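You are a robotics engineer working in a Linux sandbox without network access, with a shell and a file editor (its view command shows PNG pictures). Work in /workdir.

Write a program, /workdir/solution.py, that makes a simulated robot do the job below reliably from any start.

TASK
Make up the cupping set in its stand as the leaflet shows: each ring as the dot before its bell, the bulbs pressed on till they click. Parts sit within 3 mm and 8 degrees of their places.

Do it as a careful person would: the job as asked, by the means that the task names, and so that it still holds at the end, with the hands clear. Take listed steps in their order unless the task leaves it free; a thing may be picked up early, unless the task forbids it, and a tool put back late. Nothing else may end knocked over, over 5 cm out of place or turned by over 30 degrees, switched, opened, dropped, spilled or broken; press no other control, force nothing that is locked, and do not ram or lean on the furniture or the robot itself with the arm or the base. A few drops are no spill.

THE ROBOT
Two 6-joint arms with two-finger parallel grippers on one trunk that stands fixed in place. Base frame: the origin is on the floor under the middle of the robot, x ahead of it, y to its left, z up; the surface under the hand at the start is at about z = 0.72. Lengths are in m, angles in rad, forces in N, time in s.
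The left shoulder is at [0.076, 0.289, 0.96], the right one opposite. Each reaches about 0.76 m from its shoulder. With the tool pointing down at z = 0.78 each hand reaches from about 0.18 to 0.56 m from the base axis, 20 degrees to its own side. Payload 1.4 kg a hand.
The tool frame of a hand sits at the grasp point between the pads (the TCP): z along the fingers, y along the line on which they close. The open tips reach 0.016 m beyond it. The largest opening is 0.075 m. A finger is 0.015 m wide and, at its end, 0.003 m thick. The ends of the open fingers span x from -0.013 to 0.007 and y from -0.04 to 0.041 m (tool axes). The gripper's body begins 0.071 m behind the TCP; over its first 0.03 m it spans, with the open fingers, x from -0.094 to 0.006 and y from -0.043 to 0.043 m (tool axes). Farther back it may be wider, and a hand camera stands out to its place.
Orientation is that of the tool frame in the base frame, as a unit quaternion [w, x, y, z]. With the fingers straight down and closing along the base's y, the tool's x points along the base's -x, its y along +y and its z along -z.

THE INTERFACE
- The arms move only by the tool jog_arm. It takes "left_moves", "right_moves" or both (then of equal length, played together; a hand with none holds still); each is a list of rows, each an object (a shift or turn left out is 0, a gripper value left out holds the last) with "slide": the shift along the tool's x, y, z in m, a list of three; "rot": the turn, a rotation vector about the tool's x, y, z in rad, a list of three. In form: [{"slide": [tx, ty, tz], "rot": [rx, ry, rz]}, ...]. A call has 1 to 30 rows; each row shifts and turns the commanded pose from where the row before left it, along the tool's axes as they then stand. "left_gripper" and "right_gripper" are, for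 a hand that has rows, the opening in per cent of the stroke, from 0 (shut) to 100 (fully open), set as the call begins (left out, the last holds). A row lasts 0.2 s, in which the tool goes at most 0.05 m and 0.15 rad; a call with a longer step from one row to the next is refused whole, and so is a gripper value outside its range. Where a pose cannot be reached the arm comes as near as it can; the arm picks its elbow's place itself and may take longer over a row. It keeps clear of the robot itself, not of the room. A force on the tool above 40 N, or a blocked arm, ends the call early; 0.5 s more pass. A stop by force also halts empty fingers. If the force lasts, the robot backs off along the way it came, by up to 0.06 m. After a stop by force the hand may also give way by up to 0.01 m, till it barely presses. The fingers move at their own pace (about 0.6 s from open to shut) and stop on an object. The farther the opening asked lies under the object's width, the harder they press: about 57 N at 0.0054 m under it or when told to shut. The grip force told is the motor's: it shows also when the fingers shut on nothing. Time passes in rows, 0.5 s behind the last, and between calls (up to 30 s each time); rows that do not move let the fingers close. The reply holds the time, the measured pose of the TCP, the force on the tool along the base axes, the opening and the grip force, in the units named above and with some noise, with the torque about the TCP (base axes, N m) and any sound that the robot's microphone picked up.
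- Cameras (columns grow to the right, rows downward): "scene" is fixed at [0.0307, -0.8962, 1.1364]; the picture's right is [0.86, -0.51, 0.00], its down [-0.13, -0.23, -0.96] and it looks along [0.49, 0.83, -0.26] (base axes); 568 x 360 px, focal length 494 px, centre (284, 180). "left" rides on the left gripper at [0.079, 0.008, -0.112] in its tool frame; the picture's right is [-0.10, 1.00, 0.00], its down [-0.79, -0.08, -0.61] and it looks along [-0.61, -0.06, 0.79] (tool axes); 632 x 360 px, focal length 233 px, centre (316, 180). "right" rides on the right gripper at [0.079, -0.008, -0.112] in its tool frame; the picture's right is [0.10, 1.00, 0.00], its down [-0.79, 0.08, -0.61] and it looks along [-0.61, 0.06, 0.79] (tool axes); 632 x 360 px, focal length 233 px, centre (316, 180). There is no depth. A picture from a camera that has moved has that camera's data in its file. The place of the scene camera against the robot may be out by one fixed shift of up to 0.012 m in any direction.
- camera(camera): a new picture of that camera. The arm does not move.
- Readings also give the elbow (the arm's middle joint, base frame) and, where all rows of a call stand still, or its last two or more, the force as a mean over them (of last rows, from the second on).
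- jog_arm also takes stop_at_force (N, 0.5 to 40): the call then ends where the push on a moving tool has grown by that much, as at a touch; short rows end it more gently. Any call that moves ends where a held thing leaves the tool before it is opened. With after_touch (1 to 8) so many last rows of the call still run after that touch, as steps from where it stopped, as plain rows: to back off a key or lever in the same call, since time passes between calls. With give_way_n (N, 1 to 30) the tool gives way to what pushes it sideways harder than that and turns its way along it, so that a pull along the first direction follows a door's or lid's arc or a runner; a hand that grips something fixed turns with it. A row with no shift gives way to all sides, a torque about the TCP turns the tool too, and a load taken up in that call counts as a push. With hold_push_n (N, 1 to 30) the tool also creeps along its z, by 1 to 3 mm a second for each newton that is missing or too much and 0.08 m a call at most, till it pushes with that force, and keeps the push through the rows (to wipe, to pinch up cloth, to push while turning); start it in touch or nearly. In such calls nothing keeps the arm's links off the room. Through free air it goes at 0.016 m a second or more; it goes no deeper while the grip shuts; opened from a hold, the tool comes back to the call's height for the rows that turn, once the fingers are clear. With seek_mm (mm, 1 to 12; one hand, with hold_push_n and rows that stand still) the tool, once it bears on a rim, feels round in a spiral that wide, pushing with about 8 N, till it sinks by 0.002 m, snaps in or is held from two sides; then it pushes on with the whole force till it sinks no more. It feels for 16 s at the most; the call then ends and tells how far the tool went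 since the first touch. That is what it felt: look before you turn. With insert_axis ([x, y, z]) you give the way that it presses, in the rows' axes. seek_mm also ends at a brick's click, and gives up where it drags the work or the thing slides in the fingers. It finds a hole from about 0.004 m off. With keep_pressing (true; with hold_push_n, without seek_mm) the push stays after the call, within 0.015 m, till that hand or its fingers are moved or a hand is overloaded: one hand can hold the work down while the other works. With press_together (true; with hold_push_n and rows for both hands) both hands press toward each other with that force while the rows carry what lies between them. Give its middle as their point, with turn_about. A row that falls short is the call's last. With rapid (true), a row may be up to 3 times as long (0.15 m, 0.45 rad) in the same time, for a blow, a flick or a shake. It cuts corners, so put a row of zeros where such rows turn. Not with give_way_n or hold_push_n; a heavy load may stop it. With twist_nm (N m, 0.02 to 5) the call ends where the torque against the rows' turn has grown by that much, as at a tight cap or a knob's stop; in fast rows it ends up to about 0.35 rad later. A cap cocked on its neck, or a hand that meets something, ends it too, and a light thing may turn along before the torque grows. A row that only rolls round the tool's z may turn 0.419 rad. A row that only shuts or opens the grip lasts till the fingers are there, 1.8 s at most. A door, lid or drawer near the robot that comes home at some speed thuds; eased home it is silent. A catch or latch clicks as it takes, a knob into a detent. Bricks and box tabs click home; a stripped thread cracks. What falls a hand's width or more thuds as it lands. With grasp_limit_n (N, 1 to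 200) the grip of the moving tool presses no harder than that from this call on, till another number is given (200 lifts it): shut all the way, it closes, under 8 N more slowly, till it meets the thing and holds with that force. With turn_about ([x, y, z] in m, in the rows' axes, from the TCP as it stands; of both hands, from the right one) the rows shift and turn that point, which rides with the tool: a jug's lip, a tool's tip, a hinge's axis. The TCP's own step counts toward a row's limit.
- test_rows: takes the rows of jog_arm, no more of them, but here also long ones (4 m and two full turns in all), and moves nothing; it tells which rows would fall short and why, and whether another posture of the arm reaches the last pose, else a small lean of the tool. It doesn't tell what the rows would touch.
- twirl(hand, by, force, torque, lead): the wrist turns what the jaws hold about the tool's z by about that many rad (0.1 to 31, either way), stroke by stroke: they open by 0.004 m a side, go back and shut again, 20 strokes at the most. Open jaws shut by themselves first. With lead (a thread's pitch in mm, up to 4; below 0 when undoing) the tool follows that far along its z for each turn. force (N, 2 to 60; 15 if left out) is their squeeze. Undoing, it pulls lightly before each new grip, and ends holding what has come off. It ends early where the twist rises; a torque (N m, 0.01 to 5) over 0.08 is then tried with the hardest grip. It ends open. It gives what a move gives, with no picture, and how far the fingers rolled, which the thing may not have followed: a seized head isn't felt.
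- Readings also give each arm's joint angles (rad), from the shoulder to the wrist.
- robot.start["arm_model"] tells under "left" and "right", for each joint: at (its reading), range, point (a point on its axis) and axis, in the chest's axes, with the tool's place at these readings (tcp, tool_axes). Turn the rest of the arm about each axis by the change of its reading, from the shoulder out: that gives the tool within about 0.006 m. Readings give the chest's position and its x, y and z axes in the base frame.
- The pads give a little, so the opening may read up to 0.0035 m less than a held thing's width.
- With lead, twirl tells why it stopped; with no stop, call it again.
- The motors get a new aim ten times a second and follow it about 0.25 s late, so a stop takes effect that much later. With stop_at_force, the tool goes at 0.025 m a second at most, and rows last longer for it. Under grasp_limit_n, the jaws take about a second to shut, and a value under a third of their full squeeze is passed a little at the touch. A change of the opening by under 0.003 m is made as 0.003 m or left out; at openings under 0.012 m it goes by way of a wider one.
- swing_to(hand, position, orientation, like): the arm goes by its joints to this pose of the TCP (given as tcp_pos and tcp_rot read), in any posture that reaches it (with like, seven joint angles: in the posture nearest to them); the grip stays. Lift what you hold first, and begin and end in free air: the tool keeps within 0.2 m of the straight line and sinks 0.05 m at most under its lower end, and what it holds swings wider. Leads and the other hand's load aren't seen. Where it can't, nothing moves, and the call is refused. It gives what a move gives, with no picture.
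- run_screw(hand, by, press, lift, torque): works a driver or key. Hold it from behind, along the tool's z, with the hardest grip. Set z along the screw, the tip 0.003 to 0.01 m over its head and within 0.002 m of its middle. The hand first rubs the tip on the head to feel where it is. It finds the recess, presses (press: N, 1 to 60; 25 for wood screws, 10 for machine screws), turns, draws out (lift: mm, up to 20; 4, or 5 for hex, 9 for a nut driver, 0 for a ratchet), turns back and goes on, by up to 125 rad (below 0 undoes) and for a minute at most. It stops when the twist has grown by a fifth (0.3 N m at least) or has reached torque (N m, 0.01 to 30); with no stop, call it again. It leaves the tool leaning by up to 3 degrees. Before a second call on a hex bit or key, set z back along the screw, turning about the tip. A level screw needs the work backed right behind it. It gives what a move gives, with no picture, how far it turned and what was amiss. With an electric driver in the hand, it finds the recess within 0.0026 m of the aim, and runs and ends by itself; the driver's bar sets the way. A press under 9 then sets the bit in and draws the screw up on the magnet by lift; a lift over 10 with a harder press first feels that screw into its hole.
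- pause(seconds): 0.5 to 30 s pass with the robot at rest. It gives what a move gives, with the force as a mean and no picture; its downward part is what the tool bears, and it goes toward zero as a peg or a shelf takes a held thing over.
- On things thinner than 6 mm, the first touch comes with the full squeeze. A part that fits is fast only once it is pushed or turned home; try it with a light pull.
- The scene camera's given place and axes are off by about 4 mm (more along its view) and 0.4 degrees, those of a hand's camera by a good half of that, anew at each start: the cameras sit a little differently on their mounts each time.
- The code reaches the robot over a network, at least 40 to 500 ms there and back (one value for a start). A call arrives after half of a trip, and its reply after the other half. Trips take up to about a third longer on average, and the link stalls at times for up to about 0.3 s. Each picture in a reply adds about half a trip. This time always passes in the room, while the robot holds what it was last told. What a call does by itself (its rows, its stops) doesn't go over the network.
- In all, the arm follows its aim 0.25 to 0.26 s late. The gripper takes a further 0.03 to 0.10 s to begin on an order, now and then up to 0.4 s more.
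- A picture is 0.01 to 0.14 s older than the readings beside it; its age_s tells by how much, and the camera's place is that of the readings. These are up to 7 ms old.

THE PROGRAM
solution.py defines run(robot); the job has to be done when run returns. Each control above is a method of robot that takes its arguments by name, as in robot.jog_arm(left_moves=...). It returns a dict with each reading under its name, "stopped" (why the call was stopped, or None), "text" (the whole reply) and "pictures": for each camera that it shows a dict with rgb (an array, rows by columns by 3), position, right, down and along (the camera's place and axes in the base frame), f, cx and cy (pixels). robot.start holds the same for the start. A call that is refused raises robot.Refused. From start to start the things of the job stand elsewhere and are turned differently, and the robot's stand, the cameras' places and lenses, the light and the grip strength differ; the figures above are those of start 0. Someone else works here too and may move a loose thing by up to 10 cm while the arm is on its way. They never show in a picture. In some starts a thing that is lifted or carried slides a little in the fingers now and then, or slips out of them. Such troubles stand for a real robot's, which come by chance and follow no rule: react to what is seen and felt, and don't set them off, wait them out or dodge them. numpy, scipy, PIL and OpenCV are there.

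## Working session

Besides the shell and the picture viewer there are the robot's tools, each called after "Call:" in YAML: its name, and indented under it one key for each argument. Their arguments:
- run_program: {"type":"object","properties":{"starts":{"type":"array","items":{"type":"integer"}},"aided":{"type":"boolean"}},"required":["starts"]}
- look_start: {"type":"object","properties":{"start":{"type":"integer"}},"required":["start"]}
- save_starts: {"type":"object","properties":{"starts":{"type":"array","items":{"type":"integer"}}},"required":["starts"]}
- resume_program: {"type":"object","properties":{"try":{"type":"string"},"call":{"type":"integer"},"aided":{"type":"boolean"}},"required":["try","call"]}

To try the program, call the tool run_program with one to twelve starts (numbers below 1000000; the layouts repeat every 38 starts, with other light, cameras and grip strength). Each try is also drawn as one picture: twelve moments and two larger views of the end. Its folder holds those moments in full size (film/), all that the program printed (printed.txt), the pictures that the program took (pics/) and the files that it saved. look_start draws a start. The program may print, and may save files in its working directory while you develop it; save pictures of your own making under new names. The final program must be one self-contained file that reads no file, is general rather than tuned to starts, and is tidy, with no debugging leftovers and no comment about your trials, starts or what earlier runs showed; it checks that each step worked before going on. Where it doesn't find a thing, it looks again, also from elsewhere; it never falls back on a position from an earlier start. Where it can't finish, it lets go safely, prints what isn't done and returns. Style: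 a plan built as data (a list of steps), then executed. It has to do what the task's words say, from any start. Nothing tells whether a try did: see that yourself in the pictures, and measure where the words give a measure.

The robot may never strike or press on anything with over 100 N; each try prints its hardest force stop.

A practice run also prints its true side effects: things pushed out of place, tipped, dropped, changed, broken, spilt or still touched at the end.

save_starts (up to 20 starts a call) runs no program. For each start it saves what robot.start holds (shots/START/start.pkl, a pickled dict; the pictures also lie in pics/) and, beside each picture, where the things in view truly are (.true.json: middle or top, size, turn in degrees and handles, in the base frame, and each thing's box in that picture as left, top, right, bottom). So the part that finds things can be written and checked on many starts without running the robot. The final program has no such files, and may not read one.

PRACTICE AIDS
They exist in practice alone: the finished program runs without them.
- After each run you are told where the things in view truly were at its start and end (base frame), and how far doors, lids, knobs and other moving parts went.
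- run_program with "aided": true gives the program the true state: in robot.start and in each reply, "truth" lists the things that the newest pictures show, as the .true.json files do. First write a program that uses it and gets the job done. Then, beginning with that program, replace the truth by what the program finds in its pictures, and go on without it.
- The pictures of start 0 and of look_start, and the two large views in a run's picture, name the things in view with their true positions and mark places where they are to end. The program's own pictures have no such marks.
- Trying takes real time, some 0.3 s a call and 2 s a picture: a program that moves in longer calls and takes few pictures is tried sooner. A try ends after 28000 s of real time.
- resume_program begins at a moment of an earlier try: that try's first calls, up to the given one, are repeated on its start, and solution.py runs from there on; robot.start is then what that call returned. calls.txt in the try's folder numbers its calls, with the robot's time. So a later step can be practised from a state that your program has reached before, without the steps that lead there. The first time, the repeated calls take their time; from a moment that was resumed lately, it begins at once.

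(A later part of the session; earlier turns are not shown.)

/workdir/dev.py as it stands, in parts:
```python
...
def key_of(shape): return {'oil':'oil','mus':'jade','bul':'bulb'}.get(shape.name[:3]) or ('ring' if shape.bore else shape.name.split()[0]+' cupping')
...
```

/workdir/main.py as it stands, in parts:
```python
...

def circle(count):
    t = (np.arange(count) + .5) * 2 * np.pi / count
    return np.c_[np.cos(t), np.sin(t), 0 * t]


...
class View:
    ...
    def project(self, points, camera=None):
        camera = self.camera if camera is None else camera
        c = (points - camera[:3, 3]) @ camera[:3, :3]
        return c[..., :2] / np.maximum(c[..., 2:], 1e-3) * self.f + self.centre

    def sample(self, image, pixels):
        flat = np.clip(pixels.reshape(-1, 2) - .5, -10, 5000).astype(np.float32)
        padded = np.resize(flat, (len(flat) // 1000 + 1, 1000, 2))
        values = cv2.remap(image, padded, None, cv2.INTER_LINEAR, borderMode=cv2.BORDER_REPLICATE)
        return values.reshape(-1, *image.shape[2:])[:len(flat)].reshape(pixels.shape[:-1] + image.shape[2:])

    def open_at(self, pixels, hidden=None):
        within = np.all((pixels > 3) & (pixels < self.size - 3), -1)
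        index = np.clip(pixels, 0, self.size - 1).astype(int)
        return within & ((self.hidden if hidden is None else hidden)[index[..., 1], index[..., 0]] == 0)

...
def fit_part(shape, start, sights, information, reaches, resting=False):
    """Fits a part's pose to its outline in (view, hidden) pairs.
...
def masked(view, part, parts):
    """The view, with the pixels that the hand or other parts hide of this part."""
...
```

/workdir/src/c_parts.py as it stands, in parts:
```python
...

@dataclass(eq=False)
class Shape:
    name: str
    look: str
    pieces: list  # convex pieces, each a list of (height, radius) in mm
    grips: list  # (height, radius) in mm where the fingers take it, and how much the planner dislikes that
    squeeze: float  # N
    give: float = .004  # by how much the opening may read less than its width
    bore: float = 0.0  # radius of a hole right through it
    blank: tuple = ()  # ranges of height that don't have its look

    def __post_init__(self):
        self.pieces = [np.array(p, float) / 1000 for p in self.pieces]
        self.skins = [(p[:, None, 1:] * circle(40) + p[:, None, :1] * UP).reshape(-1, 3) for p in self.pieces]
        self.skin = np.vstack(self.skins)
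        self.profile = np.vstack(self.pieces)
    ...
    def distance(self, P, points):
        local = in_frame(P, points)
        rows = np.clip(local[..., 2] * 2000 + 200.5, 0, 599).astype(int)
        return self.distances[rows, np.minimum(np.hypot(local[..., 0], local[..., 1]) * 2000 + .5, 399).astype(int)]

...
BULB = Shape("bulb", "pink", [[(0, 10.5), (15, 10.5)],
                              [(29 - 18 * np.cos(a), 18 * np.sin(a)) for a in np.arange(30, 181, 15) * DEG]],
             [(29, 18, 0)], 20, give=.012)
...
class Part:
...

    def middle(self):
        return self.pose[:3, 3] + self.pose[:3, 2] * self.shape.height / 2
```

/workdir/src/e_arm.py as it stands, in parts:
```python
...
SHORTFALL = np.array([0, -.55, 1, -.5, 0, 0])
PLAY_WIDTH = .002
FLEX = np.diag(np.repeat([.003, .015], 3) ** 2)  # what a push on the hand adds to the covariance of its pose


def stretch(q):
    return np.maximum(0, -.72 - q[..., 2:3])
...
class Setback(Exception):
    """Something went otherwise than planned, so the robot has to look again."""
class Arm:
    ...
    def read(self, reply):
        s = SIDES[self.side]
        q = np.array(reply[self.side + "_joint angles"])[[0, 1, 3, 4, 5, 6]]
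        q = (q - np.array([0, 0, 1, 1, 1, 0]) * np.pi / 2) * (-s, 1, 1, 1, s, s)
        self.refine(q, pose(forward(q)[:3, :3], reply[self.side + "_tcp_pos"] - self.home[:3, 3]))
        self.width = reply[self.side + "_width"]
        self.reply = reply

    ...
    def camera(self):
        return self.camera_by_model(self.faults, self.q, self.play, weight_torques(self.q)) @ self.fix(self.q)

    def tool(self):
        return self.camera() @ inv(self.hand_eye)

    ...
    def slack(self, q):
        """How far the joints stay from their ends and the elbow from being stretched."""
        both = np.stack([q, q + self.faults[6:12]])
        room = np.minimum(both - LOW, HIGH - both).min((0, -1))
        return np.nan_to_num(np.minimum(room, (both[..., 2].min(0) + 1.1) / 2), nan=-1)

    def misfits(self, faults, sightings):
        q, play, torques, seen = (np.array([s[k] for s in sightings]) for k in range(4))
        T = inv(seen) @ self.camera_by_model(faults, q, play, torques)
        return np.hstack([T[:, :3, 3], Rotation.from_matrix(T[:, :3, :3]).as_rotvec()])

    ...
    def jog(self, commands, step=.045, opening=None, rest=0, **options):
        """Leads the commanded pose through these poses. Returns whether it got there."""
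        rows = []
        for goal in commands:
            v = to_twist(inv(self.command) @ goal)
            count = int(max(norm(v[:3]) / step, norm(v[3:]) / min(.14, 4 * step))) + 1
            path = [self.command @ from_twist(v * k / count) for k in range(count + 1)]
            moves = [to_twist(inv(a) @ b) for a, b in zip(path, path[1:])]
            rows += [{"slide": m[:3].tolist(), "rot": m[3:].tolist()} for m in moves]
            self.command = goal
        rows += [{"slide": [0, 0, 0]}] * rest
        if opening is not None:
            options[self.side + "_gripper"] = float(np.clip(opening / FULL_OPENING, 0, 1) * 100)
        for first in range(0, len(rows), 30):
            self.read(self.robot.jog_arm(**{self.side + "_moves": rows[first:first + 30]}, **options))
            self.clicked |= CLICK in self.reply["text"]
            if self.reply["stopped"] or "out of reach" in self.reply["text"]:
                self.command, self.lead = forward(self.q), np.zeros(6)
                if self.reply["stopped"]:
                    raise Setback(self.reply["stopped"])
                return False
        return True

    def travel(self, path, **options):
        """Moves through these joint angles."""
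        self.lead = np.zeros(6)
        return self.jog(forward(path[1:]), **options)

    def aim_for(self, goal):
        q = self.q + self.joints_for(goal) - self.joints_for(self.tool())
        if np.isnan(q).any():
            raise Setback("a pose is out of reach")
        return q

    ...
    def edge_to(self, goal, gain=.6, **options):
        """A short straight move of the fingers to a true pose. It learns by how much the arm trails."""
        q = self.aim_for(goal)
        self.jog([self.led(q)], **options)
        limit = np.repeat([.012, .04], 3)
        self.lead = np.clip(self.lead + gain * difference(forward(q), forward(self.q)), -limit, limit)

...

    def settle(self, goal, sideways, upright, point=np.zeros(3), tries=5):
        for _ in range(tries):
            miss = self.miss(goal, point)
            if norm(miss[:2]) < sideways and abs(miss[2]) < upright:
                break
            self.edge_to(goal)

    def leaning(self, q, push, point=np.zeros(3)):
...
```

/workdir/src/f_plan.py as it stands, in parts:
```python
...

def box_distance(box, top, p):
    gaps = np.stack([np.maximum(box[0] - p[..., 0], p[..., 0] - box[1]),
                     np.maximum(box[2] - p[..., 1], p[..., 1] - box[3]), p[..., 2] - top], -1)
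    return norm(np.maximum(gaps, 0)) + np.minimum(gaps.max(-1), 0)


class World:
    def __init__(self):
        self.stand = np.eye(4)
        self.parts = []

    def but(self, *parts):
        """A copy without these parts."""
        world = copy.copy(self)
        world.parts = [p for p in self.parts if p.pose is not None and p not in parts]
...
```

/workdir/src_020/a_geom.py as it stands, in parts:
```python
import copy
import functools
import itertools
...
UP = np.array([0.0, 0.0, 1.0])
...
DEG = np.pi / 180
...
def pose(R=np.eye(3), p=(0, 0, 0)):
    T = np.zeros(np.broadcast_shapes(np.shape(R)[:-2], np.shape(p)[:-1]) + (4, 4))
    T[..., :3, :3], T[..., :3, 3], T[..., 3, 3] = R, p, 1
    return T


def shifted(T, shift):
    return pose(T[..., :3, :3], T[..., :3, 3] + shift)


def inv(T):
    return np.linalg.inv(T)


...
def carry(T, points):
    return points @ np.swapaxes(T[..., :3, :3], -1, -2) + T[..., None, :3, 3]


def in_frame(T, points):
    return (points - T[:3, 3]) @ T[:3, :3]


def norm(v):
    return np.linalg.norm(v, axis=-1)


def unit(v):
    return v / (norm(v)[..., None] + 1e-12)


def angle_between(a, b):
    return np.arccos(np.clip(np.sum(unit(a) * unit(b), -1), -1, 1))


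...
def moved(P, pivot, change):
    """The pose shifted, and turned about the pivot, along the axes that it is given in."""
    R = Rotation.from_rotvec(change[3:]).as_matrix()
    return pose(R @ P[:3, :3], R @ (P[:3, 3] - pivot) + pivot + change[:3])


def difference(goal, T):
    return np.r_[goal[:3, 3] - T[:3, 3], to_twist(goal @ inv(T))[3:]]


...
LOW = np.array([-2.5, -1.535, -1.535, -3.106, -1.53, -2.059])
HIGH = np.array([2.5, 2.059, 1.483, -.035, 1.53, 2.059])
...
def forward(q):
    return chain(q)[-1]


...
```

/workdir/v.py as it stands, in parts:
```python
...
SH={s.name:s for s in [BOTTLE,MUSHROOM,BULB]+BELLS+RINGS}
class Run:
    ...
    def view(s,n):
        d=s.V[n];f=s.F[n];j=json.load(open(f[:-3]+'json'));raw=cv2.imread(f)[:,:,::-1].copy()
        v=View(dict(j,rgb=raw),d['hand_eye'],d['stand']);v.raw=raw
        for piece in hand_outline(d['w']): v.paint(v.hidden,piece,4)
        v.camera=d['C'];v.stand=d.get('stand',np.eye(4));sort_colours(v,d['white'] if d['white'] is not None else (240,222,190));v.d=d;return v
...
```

View /workdir/tmp/a.png

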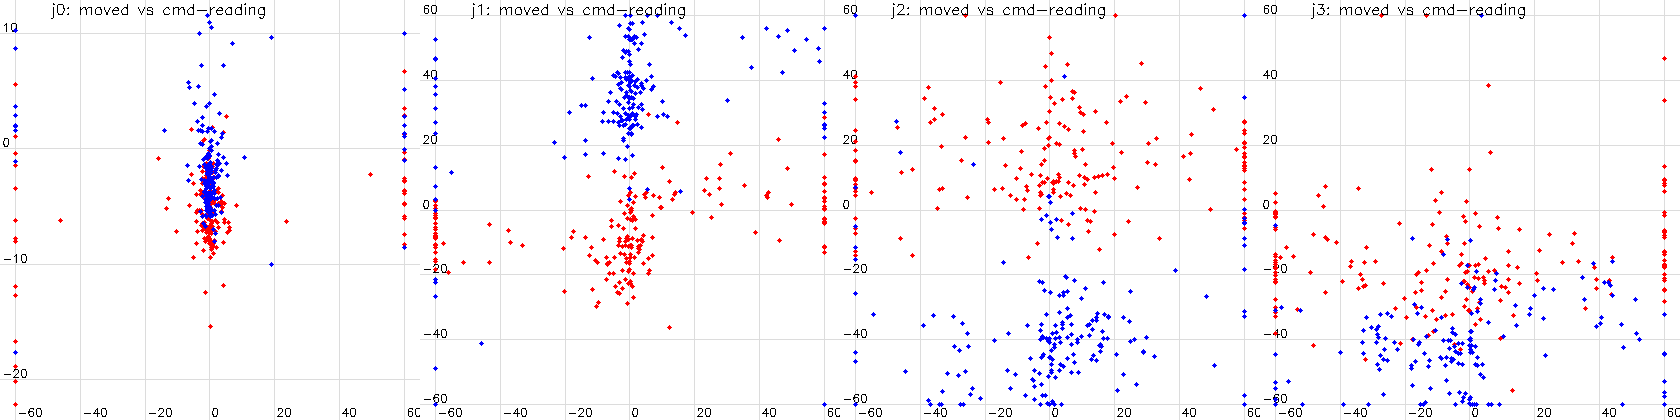

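```bash
cd /workdir && cp -r src src_021 && python - <<'E'
import re
def sub(f,a,b,count=1):
    s=open('src/'+f).read();assert a in s,(f,a);open('src/'+f,'w').write(s.replace(a,b,count))

# ---- geometry
sub('a_geom.py','''def circle(count):''','''def box_distance(box, top, p):
    gaps = np.stack([np.maximum(box[0] - p[..., 0], p[..., 0] - box[1]),
                     np.maximum(box[2] - p[..., 1], p[..., 1] - box[3]), p[..., 2] - top], -1)
    return norm(np.maximum(gaps, 0)) + np.minimum(gaps.max(-1), 0)


def circle(count):''')
sub('f_plan.py','''def box_distance(box, top, p):
    gaps = np.stack([np.maximum(box[0] - p[..., 0], p[..., 0] - box[1]),
                     np.maximum(box[2] - p[..., 1], p[..., 1] - box[3]), p[..., 2] - top], -1)
    return norm(np.maximum(gaps, 0)) + np.minimum(gaps.max(-1), 0)


''','')

# ---- parts
sub('c_parts.py','''@dataclass(eq=False)
class Part:
    shape: Shape
    pose: np.ndarray = None  # None while it is lost
    placed: bool = False
''','''@dataclass(eq=False)
class Place:
    """Where a part's foot is to go: on the ground, or `depth` into or onto something on the stand, in its frame."""
    pose: np.ndarray
    depth: float = 0.0
    hole: bool = False


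@dataclass(eq=False)
class Part:
    shape: Shape
    pose: np.ndarray = None  # None while it is lost
    place: Place = None  # None while it is loose
    clicked: bool = False
''')
sub('f_plan.py','''@dataclass(eq=False)
class Place:
    """Where a part's foot is to go: on the ground, or `depth` into or onto something on the stand, in its frame."""
    pose: np.ndarray
    depth: float = 0.0
    hole: bool = False
    clicks: bool = False


''','')

# ---- in-hand tracking
s=open('src/d_hand.py').read()
s+='''
def settled_pose(shape, P, sight, tool, grip, width):
    """A part's pose once the fingers have shut on it. They centre it, and squash and turn a soft one a little."""
    P = shifted(P, -tool[:3, 1] * in_frame(tool, carry(P, grip[None])[0])[1])
    if shape is not BULB:
        return P
    squashed = tool @ np.diag([1, min(1, (width + .002) / (2 * shape.radius)), 1, 1]) @ inv(tool) @ P
    lever = P[:3, 2] * shape.height / 2 - P[:3, :3] @ grip
    turns = .06 * np.hstack([np.cross(np.eye(3), lever), np.eye(3)])
    spread = np.diag(np.repeat([.0004, .005], 3) ** 2) + turns.T @ turns
    return fit_part(shape, squashed, [sight], inv(spread), (.003, .003, .002, .0015))[0] @ inv(squashed) @ P


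def grain(view):
    """The strength and the direction of the edge at each pixel. Its angle is doubled, so either side may be darker."""
    if "grain" not in view.maps:
        logs = np.log(view.rgb + 15)
        x, y = (cv2.Sobel(logs, cv2.CV_32F, *order) / 8 for order in ((1, 0), (0, 1)))
        directions = np.stack([x * x - y * y, 2 * x * y], -1).sum(2)
        view.maps["grain"] = directions / ((x * x + y * y).sum(2)[..., None] + .04 ** 2)
    return view.maps["grain"]


def marks_on(shape, P, view, hidden):
    """Edges that the view shows on a part: rows of a point in the part's frame and the grain there."""
    corners = view.project(carry(P, shape.skin))
    pixels = np.argwhere((hidden == 0) & (norm(grain(view)) > .3))[:, ::-1] + .5
    pixels = pixels[np.all((pixels > corners.min(0) - 2) & (pixels < corners.max(0) + 2), 1)]
    rays = unit(np.c_[(pixels - view.centre) / view.f, np.ones(len(pixels))]) @ view.camera[:3, :3].T
    eye = view.camera[:3, 3]
    points = eye + rays[:, None] * (norm(Part(shape, P).middle() - eye) + np.arange(-.05, .05, .001))[:, None]
    gaps = np.maximum(shape.distance(P, points), 0)
    points = points[np.arange(len(gaps)), np.argmin(gaps, 1)]
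    marks = np.c_[in_frame(P, points), view.sample(grain(view), pixels)][gaps.min(1) < .0012]
    return marks[::len(marks) // 300 + 1]


def slipped_pose(P, marks, view, hidden, pivot, axis, ways):
    """The pose of a held part by its marks. It may have slid one of these ways, and turned about the pads' axis."""
    lengths = np.r_[0, np.arange(.002, .0151, .001)]
    slides = (unit(ways - np.outer(ways @ axis, axis))[:, None] * lengths[:, None]).reshape(-1, 3)
    marks = marks[view.open_at(view.project(carry(P, marks[:, :3])), hidden)]
    options = []
    for angle in np.arange(-30, 31, 2.5):
        turned = moved(P, pivot, np.r_[0, 0, 0, axis * angle * DEG])
        seen = view.sample(grain(view), view.project(carry(turned, marks[:, :3]) + slides[:, None]))
        likeness = np.sum(seen * marks[:, 3:], (1, 2)) / (np.sum(marks[:, 3:] ** 2) + 30)
        scores = likeness - 5 * norm(slides) - .003 * abs(angle) - .04 * (norm(slides) + abs(angle) > 0)
        options.append((scores.max(), shifted(turned, slides[np.argmax(scores)])))
    return max(options, key=lambda option: option[0])[::-1]

'''
open('src/d_hand.py','w').write(s)

# ---- arm
sub('e_arm.py','''        """How far the joints stay from their ends and the elbow from being stretched."""
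        both = np.stack([q, q + self.faults[6:12]])
        room = np.minimum(both - LOW, HIGH - both).min((0, -1))
        return np.nan_to_num(np.minimum(room, (both[..., 2].min(0) + 1.1) / 2), nan=-1)
''','''        """How far the joints stay from their ends, the elbow from being stretched and the hand from the robot."""
        both = np.stack([q, q + self.faults[6:12]])
        ends = np.minimum(both - LOW, HIGH - both).min((0, -1))
        points = carry(forward(q), HAND_BULK[:, :3])
        body = np.minimum(box_distance(PEDESTAL, PEDESTAL_Z, points), norm(points[..., :2]) - COLUMN) - HAND_BULK[:, 3]
        return np.nan_to_num(np.minimum.reduce([ends, (both[..., 2].min(0) + 1.1) / 2, 5 * body.min(-1)]), nan=-1)
''')
sub('e_arm.py','''PLAY_WIDTH = .002
''','''PLAY_WIDTH = .002
# The robot's own body in the frame of an arm's chain, and a few balls that stand for the hand.
PEDESTAL, PEDESTAL_Z, COLUMN = (-1, .115, -1, 1), -.085, .06
HAND_BULK = np.array([(87, 0, -121, 25), (-44, 0, -150, 34), (-84, 0, -78, 35), (0, 0, 0, 40), (-44, 0, -210, 34)]) / 1000
''')
sub('e_arm.py','''                self.command, self.lead = forward(self.q), np.zeros(6)
                if self.reply["stopped"]:
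                    raise Setback(self.reply["stopped"])
                return False
        return True

    def travel(self, path, **options):
        """Moves through these joint angles."""
        self.lead = np.zeros(6)
        return self.jog(forward(path[1:]), **options)
''','''                stopped = self.reply["stopped"]
                self.stay()
                if stopped:
                    raise Setback(stopped)
                break

    def stay(self):
        """Commands the pose that the arm has come to, so that the command is known again after a stop."""
        self.command, self.lead = forward(self.q), np.zeros(6)
        at, turned, joints = (list(self.reply[self.side + key]) for key in ("_tcp_pos", "_tcp_rot", "_joint angles"))
        with contextlib.suppress(self.robot.Refused):
            self.read(self.robot.swing_to(hand=self.side, position=at, orientation=turned, like=joints))

    def travel(self, path, **options):
        """Moves through these joint angles."""
        self.lead = np.zeros(6)
        self.jog(forward(path[1:]), **options)
''')
sub('e_arm.py','''        """Leads the commanded pose through these poses. Returns whether it got there."""''','''        """Leads the commanded pose through these poses, as far as the arm can follow."""''')
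sub('e_arm.py','''        if np.isnan(q).any():
            raise Setback("a pose is out of reach")''','''        if np.isnan(q).any() or norm(self.miss(goal)) > .09:
            raise Setback("a pose is out of reach")''')
sub('e_arm.py','''tries=5):
        for _ in range(tries):
            miss = self.miss(goal, point)
            if norm(miss[:2]) < sideways and abs(miss[2]) < upright:
                break
            self.edge_to(goal)
''','''tries=10):
        for _ in range(tries):
            miss = self.miss(goal, point)
            if norm(miss[:2]) < sideways and abs(miss[2]) < upright:
                break
            self.edge_to(goal)
''')
sub('a_geom.py','import copy\n','import contextlib\nimport copy\n')
E
grep -n "placed\|clicks" src/*.py | grep -v "^src/g_job\|^src/h_steps"; grep -n "swing_to" *.py | head -3
```

```text
src/c_parts.py:64:    placed: bool = False
src/f_plan.py:76:    clicks: bool = False
src/f_plan.py:135:    if place.clicks:
src/f_plan.py:200:        if not other.placed and norm(other.middle() - part.middle()) < .13:
e19.py:54:                r=arm.reply;arm.read(R.swing_to(hand=arm.side,position=r[arm.side+'_tcp_pos'],orientation=r[arm.side+'_tcp_rot']));arm.command=forward(arm.q);W.look()Traceback (most recent call last):
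  File "<stdin>", line 6, in <module>
  File "<stdin>", line 3, in sub
AssertionError: ('a_geom.py', 'def circle(count):')
```

```bash
cd /workdir && cat > ed.py <<'E'
def sub(f,a,b,count=1):
    s=open('/workdir/src/'+f).read()
    if a not in s: print('MISSING',f,a[:70]);return
    open('/workdir/src/'+f,'w').write(s.replace(a,b,count))
def cut(f,a,b,new):
    """replace from the start of a up to (not including) b"""
    s=open('/workdir/src/'+f).read()
    if a not in s: print('MISSING',f,a[:70]);return
    i=s.index(a);j=s.index(b,i+len(a)) if b else len(s)
    open('/workdir/src/'+f,'w').write(s[:i]+new+s[j:])
E
python - <<'E'
from ed import *
sub('b_pic.py','''def circle(count):''','''def box_distance(box, top, p):
    gaps = np.stack([np.maximum(box[0] - p[..., 0], p[..., 0] - box[1]),
                     np.maximum(box[2] - p[..., 1], p[..., 1] - box[3]), p[..., 2] - top], -1)
    return norm(np.maximum(gaps, 0)) + np.minimum(gaps.max(-1), 0)


def circle(count):''')
cut('f_plan.py','def box_distance','class World','')
cut('c_parts.py','@dataclass(eq=False)\nclass Part:','    def middle','''@dataclass(eq=False)
class Place:
    """Where a part's foot is to go: on the ground, or `depth` into or onto something on the stand, in its frame."""
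    pose: np.ndarray
    depth: float = 0.0
    hole: bool = False


@dataclass(eq=False)
class Part:
    shape: Shape
    pose: np.ndarray = None  # None while it is lost
    place: Place = None  # None while it is loose
    clicked: bool = False

''')
cut('f_plan.py','@dataclass(eq=False)\nclass Place:','@dataclass(eq=False)\nclass Transfer','')
s=open('src/d_hand.py').read()
s+='''
def settled_pose(shape, P, sight, tool, grip, width):
    """A part's pose once the fingers have shut on it. They centre it, and squash and turn a bulb a little."""
    P = shifted(P, -tool[:3, 1] * in_frame(tool, carry(P, grip[None])[0])[1])
    if shape is not BULB:
        return P
    squashed = tool @ np.diag([1, min(1, (width + .002) / (2 * shape.radius)), 1, 1]) @ inv(tool) @ P
    lever = P[:3, 2] * shape.height / 2 - P[:3, :3] @ grip
    turns = .06 * np.hstack([np.cross(np.eye(3), lever), np.eye(3)])
    spread = np.diag(np.repeat([.0004, .005], 3) ** 2) + turns.T @ turns
    return fit_part(shape, squashed, [sight], inv(spread), (.003, .003, .002, .0015))[0] @ inv(squashed) @ P


def grain(view):
    """The strength and the direction of the edge at each pixel. Its angle is doubled, so either side may be darker."""
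    if "grain" not in view.maps:
        logs = np.log(view.rgb + 15)
        x, y = (cv2.Sobel(logs, cv2.CV_32F, *order) / 8 for order in ((1, 0), (0, 1)))
        directions = np.stack([x * x - y * y, 2 * x * y], -1).sum(2)
        view.maps["grain"] = directions / ((x * x + y * y).sum(2)[..., None] + .04 ** 2)
    return view.maps["grain"]


def marks_on(shape, P, view, hidden):
    """Edges that the view shows on a part: rows of a point in the part's frame and the grain there."""
    corners = view.project(carry(P, shape.skin))
    pixels = np.argwhere((hidden == 0) & (norm(grain(view)) > .3))[:, ::-1] + .5
    pixels = pixels[np.all((pixels > corners.min(0) - 2) & (pixels < corners.max(0) + 2), 1)]
    rays = unit(np.c_[(pixels - view.centre) / view.f, np.ones(len(pixels))]) @ view.camera[:3, :3].T
    eye = view.camera[:3, 3]
    points = eye + rays[:, None] * (norm(Part(shape, P).middle() - eye) + np.arange(-.05, .05, .001))[:, None]
    gaps = np.maximum(shape.distance(P, points), 0)
    points = points[np.arange(len(gaps)), np.argmin(gaps, 1)]
    marks = np.c_[in_frame(P, points), view.sample(grain(view), pixels)][gaps.min(1) < .0012]
    return marks[::len(marks) // 300 + 1]


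def slipped_pose(P, marks, view, hidden, pivot, axis, ways):
    """The pose of a held part by its marks. It may have slid one of these ways, and turned about the pads' axis."""
    lengths = np.r_[0, np.arange(.002, .0151, .001)]
    slides = (unit(ways - np.outer(ways @ axis, axis))[:, None] * lengths[:, None]).reshape(-1, 3)
    marks = marks[view.open_at(view.project(carry(P, marks[:, :3])), hidden)]
    options = []
    for angle in np.arange(-30, 31, 2.5):
        turned = moved(P, pivot, np.r_[0, 0, 0, axis * angle * DEG])
        seen = view.sample(grain(view), view.project(carry(turned, marks[:, :3]) + slides[:, None]))
        likeness = np.sum(seen * marks[:, 3:], (1, 2)) / (np.sum(marks[:, 3:] ** 2) + 30)
        scores = likeness - 5 * norm(slides) - .003 * abs(angle) - .04 * (norm(slides) + abs(angle) > 0)
        options.append((shifted(turned, slides[np.argmax(scores)]), scores.max()))
    return max(options, key=lambda option: option[1])

'''
open('src/d_hand.py','w').write(s)
cut('e_arm.py','        """How far the joints stay','    def misfits','''        """How far the joints stay from their ends, the elbow from being stretched and the hand from the robot."""
        both = np.stack([q, q + self.faults[6:12]])
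        ends = np.minimum(both - LOW, HIGH - both).min((0, -1))
        points = carry(forward(q), HAND_BULK[:, :3])
        body = np.minimum(box_distance(PEDESTAL, PEDESTAL_Z, points), norm(points[..., :2]) - COLUMN) - HAND_BULK[:, 3]
        return np.nan_to_num(np.minimum.reduce([ends, (both[..., 2].min(0) + 1.1) / 2, 5 * body.min(-1)]), nan=-1)

''')
sub('e_arm.py','''PLAY_WIDTH = .002
''','''PLAY_WIDTH = .002
# The robot's own body in the frame of an arm's chain, and a few balls that stand for the hand.
PEDESTAL, PEDESTAL_Z, COLUMN = (-1, .115, -1, 1), -.085, .06
HAND_BULK = np.array([(87, 0, -121, 25), (-44, 0, -150, 34), (-84, 0, -78, 35), (0, 0, 0, 40), (-44, 0, -210, 34)]) / 1000
''')
cut('e_arm.py','                self.command, self.lead = forward(self.q), np.zeros(6)\n                if self.reply','    def aim_for','''                stopped = self.reply["stopped"]
                self.stay()
                if stopped:
                    raise Setback(stopped)
                break

    def stay(self):
        """Commands the pose that the arm has come to, so that the command is known again after a stop."""
        self.command, self.lead = forward(self.q), np.zeros(6)
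        at, turned, joints = (list(self.reply[self.side + key]) for key in ("_tcp_pos", "_tcp_rot", "_joint angles"))
        with contextlib.suppress(self.robot.Refused):
            self.read(self.robot.swing_to(hand=self.side, position=at, orientation=turned, like=joints))

    def travel(self, path, **options):
        """Moves through these joint angles."""
        self.lead = np.zeros(6)
        self.jog(forward(path[1:]), **options)

''')
sub('e_arm.py','through these poses. Returns whether it got there.','through these poses, as far as the arm can follow.')
sub('e_arm.py','if np.isnan(q).any():\n','if np.isnan(q).any() or norm(self.miss(goal)) > .09:\n')
sub('e_arm.py','tries=5):','tries=10):')
sub('a_geom.py','import copy\n','import contextlib\nimport copy\n')
E
python build.py; cat > h13.py <<'E'
from v import *
import dev,collections,time
# replay of the new in-hand estimator on logged carries
for d in sys.argv[1:]:
    R=Run(d);last=None;ln=0
    for n,w in R.V.items():
        if not w['held']: last=None;continue
        if w['touching']: continue
        v=R.view(n);sh=SH[w['held']];T=w['C']@inv(w['hand_eye']);grip=w['grip']
        parts=[Part(SH[a],P) for a,P,_ in w['parts']]
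        def hid(P):
            me=min((p for p in parts if p.shape is sh and p.pose is not None),key=lambda p:norm(p.pose[:3,3]-P[:3,3]));me.pose=P;return masked(v,me,parts)[1]
        if last!=w['held']:
            k=0;P0=T@w['in_hand'];P=settled_pose(sh,P0,(v,hid(P0)),T,grip,w['w']);marks=[];sc=0;print('\n',d[4:],n,sh.name[:8],end=': ');prev=T
        else:
            if k>7: continue
            P0=T@ih;P,sc=slipped_pose(P0,np.vstack(marks),v,hid(P0),carry(P0,grip[None])[0],T[:3,1],np.array([-UP,T[:3,:3]@prev[:3,:3].T@-UP,T[:3,2]]))
        ih=inv(T)@P;marks=marks[-2:]+[marks_on(sh,P,v,hid(P))];last=w['held'];k+=1;prev=T;mid=Part(sh,P).middle()
        ts=[t for t in w['truth'] if dev.key_of(sh) in t['name'] and 'centre' in t]
        if not ts: continue
        t=min(ts,key=lambda t:norm(t['centre']-R.S-mid));e=(mid+R.S-t['centre'])@T[:3,:3]*1000
        ch=difference(P,P0);print('%s(%.0f,%.0f;%.0f/%d)'%('*%.0f,%.0f'%(norm(ch[:3])*1000,norm(ch[3:])/DEG) if norm(ch)>.001 else '',e[0],e[2],angle_between(P[:3,2],UP)/DEG,t['tilt']),end='')
E
time python h13.py 021_start1 021_start18 021_start22 021_start0
```

```text
 start1 48 oil bott: (1,4;0/0)(2,1;2/2)(1,2;1/1)(1,3;2/2)(1,2;0/0)(1,2;0/0)(1,2;1/1)(2,2;1/1)
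 start1 204 mushroom: (0,0;0/1)(-1,1;1/2)(-0,1;0/1)(-0,1;5/5)
 start1 239 tiny bel: (1,0;0/0)(1,-0;0/0)(2,-0;1/1)(2,0;5/5)
 start1 275 large be: (-0,-0;0/0)(-0,-1;1/1)(0,-1;0/0)(-0,-0;6/6)
 start1 312 medium b: (0,2;0/0)(1,1;1/1)(1,1;0/0)(2,2;6/6)(3,1;3/7)
 start1 367 small be: (-2,0;0/0)(-3,0;1/0)*2,0(-3,0;0/2)(-3,1;3/5)
 start1 434 yellow r: (-1,-0;0/0)(-1,-0;0/0)(-0,-1;1/0)(-0,-1;2/2)
 start1 463 green ri: (0,-0;0/0)(0,-1;0/0)(-1,-1;0/0)(-2,-1;3/3)
 start1 492 blue rin: (-0,-0;0/0)(-1,-0;0/1)(-1,-1;1/1)(-1,0;7/7)
 start1 524 purple r: (-1,0;8/8)(-0,-0;8/8)(-1,1;0/1)(-1,1;2/3)(-1,1;3/2)
 start1 564 bulb: *0,1(-0,-1;1/0)(-0,0;0/0)(-1,-0;1/1)(0,-0;2/2)
 start1 600 bulb: *1,1(-1,0;74/75)(-1,1;74/76)(-1,1;2/1)(-1,1;8/10)(-1,1;8/9)
 start1 653 bulb: *0,1(0,-1;73/75)(-0,-0;74/76)(0,1;1/7)(0,-1;30/33)(-0,-0;28/31)(0,0;27/29)(-0,-0;26/29)(0,0;26/29)
 start1 814 bulb: *0,1(0,1;72/74)(0,1;73/75)(-1,1;0/2)(-0,2;20/23)(-1,2;2/1)(-1,2;10/7)(-1,2;7/3)(-0,2;3/1)
 start1 914 bulb: *2,4(-2,2;4/7)(-1,2;5/10)(-1,2;4/10)(-1,2;3/10)(-1,2;3/11)(-1,1;3/10)(-2,3;3/10)(-2,2;3/10)
 start1 1077 bulb: *1,2(-1,1;2/4)(-1,2;3/5)(-1,1;1/3)(-1,1;8/9)*9,17(-0,0;24/8)(0,0;24/8)(0,1;23/7)(0,0;23/7)
 start18 42 oil bott: (1,-1;0/0)(0,-0;1/2)(1,-1;1/1)(1,-1;2/2)(1,0;20/20)(1,0;19/19)
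 start18 101 oil bott: (1,-1;0/0)(0,-1;1/1)(0,2;0/0)(-0,1;1/1)(1,-1;20/20)(1,-1;20/20)
 start18 161 oil bott: (0,-0;0/0)(0,-0;1/1)(-1,2;1/1)(-1,2;2/2)(2,-1;20/20)(1,-2;20/20)
 start18 220 oil bott: (1,-1;0/0)(1,-1;1/1)(-0,0;1/1)(-0,-0;6/6)
 start18 257 mushroom: (-2,2;0/0)(-2,2;1/1)(-2,2;1/1)(-2,2;8/8)*3,5(-2,3;15/15)
 start18 312 large be: (-1,0;0/0)(-1,0;0/1)(-1,0;1/0)(-0,-1;7/7)
 start18 347 tiny bel: (3,1;0/8)(3,0;0/9)(4,1;0/8)(3,1;6/2)
 start18 383 medium b: (1,-0;0/0)(1,-1;1/1)(-1,0;0/1)(-0,1;16/16)(-1,1;23/23)(-0,1;23/23)(-0,1;23/23)(0,1;23/22)
 start18 501 small be: (-1,1;0/0)(-2,1;0/0)(-1,1;1/1)(-2,2;7/7)
 start18 535 yellow r: (0,-0;0/1)(-1,-1;0/1)(-1,-0;1/1)(-1,-0;2/2)(-1,0;3/3)(-1,1;4/1)(-0,1;5/1)
 start18 600 purple r: (-0,0;0/0)(0,-0;0/0)(-0,-0;0/0)(0,0;2/2)
 start18 634 blue rin: (-0,-1;0/0)(-0,-1;0/0)(1,-1;0/0)(1,-1;3/3)(1,0;24/24)(1,-0;13/12)(1,-0;34/33)(1,-0;53/52)
 start22 44 oil bott: (0,-0;0/0)(-1,-1;2/2)(0,-1;1/1)(-0,0;5/5)
 start22 79 mushroom: (-2,1;0/1)(-1,1;1/1)(-1,1;1/1)(-1,1;7/7)
 start22 115 tiny bel: (1,-0;0/0)(1,-0;0/0)(1,-1;1/1)(1,-0;6/6)
 start22 153 large be: (0,1;0/0)(-1,0;1/1)(-1,1;0/0)(-2,1;8/7)
 start22 193 small be: (0,0;0/0)(0,-0;0/0)(1,-0;0/0)(2,0;6/6)
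 start22 229 medium b: (-2,2;0/0)(-2,1;1/1)(-1,2;0/0)(-1,1;2/2)
 start22 262 yellow r: (-0,0;0/0)(-1,0;0/0)(-1,0;0/0)(-0,-0;3/3)(-0,-1;3/3)(0,-0;4/4)(-1,0;5/5)(-0,-1;6/6)
 start22 351 green ri: (0,-0;0/0)(1,-0;0/0)(-1,-2;0/0)(0,-2;0/0)(1,-1;31/31)(1,-1;31/31)(1,-1;32/31)
 start0 46 oil bott: (1,-0;0/0)(0,0;1/1)(1,-0;1/1)(1,-1;2/2)(1,0;17/17)(1,0;18/18)
 start0 103 oil bott: (0,0;0/0)(1,-0;1/1)(1,1;0/0)(1,-0;1/1)(1,0;18/18)(1,0;18/18)
 start0 165 oil bott: (1,-1;0/0)(0,-1;1/1)(1,0;1/1)(0,-1;1/1)(2,-0;18/18)(1,-1;17/17)
 start0 226 oil bott: (-5,3;0/0)(-5,3;1/1)(-6,4;0/1)(-5,4;1/1)
 start0 296 mushroom: (-2,4;73/73)(-3,3;74/74)(-3,3;73/73)(-2,3;73/74)
 start0 328 mushroom: (0,-0;75/73)(1,-1;75/73)(-1,-1;0/1)(-2,-0;7/8)
 start0 367 large be: (2,-0;0/0)(2,-1;1/0)(2,-1;0/1)(2,-0;2/1)
 start0 400 medium b: (-1,1;0/0)(-1,-0;1/0)(1,0;1/0)(0,-0;5/5)
 start0 435 tiny bel: (1,-1;0/0)(1,-1;1/1)(1,-1;1/1)(0,-1;6/5)
 start0 471 small be: (-1,0;0/0)(-0,0;1/1)(-1,1;0/0)(-1,0;6/5)
 start0 508 yellow r: (-0,-1;34/34)(-0,-1;33/34)(-0,-1;0/1)(-0,-1;16/16)(-0,-0;4/4)
 start0 551 green ri: (0,-0;0/0)(0,-0;1/0)(-0,-1;0/0)(-0,-1;3/3)(1,-1;23/22)(0,-1;32/31)(0,-0;11/3)(0,-0;11/2)
 start0 623 blue rin: (-0,-0;0/0)(1,-0;1/0)(1,-1;1/1)(-10,-3;8/8)(0,-1;6/1)
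real	0m23.769s
user	0m23.517s
sys	0m0.223s
```

```bash
cd /workdir && sed -e 's/^        ih=inv(T)@P;/        if sh is BULB and k: P=settled_pose(sh,P,(v,hid(P)),T,grip,w["w"])\n        ih=inv(T)@P;/' -e "s/if not w\['held'\]: last=None;continue/if w['held']!='bulb': last=None;continue/" -e 's/            if k>7: continue/            if k>7: continue\n            if abs(w["w"]-lw)>.002: marks=[np.zeros((1,5))]/' -e 's/last=w\[.held.\];k+=1/lw=w["w"];last=w["held"];k+=1/' h13.py > h13b.py; python h13b.py 021_start1 018_start0 2>&1 | tail -12
```

```text
 start1 564 bulb: *0,1(-0,-1;1/0)*1,1(-0,0;1/0)*0,0(-1,0;2/1)*0,0(0,-0;1/2)
 start1 600 bulb: *1,1(-1,0;74/75)*0,1(-1,1;73/76)*0,1(-1,1;3/1)*0,1(-1,1;8/10)*0,0(-1,1;7/9)
 start1 653 bulb: *0,1(0,-1;73/75)*0,0(-0,-0;74/76)*2,4(0,1;5/7)*1,2(0,-1;33/33)*1,1(-0,-1;32/31)*0,0(0,-0;31/29)*0,0(-0,-0;30/29)*0,1(-0,-0;29/29)
 start1 814 bulb: *0,1(0,1;72/74)*0,0(0,1;73/75)*0,0(-1,1;1/2)*0,1(-1,2;20/23)*0,0(-1,1;2/1)*0,0(-1,1;10/7)*0,1(-1,2;7/3)*0,1(-1,2;3/1)
 start1 914 bulb: *2,4(-2,2;4/7)*2,4(-1,2;6/10)*1,2(-2,2;7/10)*1,2(-2,2;9/10)*0,1(-2,2;11/11)*0,1(-1,1;10/10)*1,1(-2,2;10/10)*0,0(-2,1;10/10)
 start1 1077 bulb: *1,2(-1,1;2/4)*1,2(-1,2;3/5)*0,1(-1,1;2/3)*0,0(-1,1;6/9)*1,1(-1,1;7/8)*0,0(-1,1;7/8)*0,0(-1,2;6/7)*0,0(-1,1;6/7)
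```

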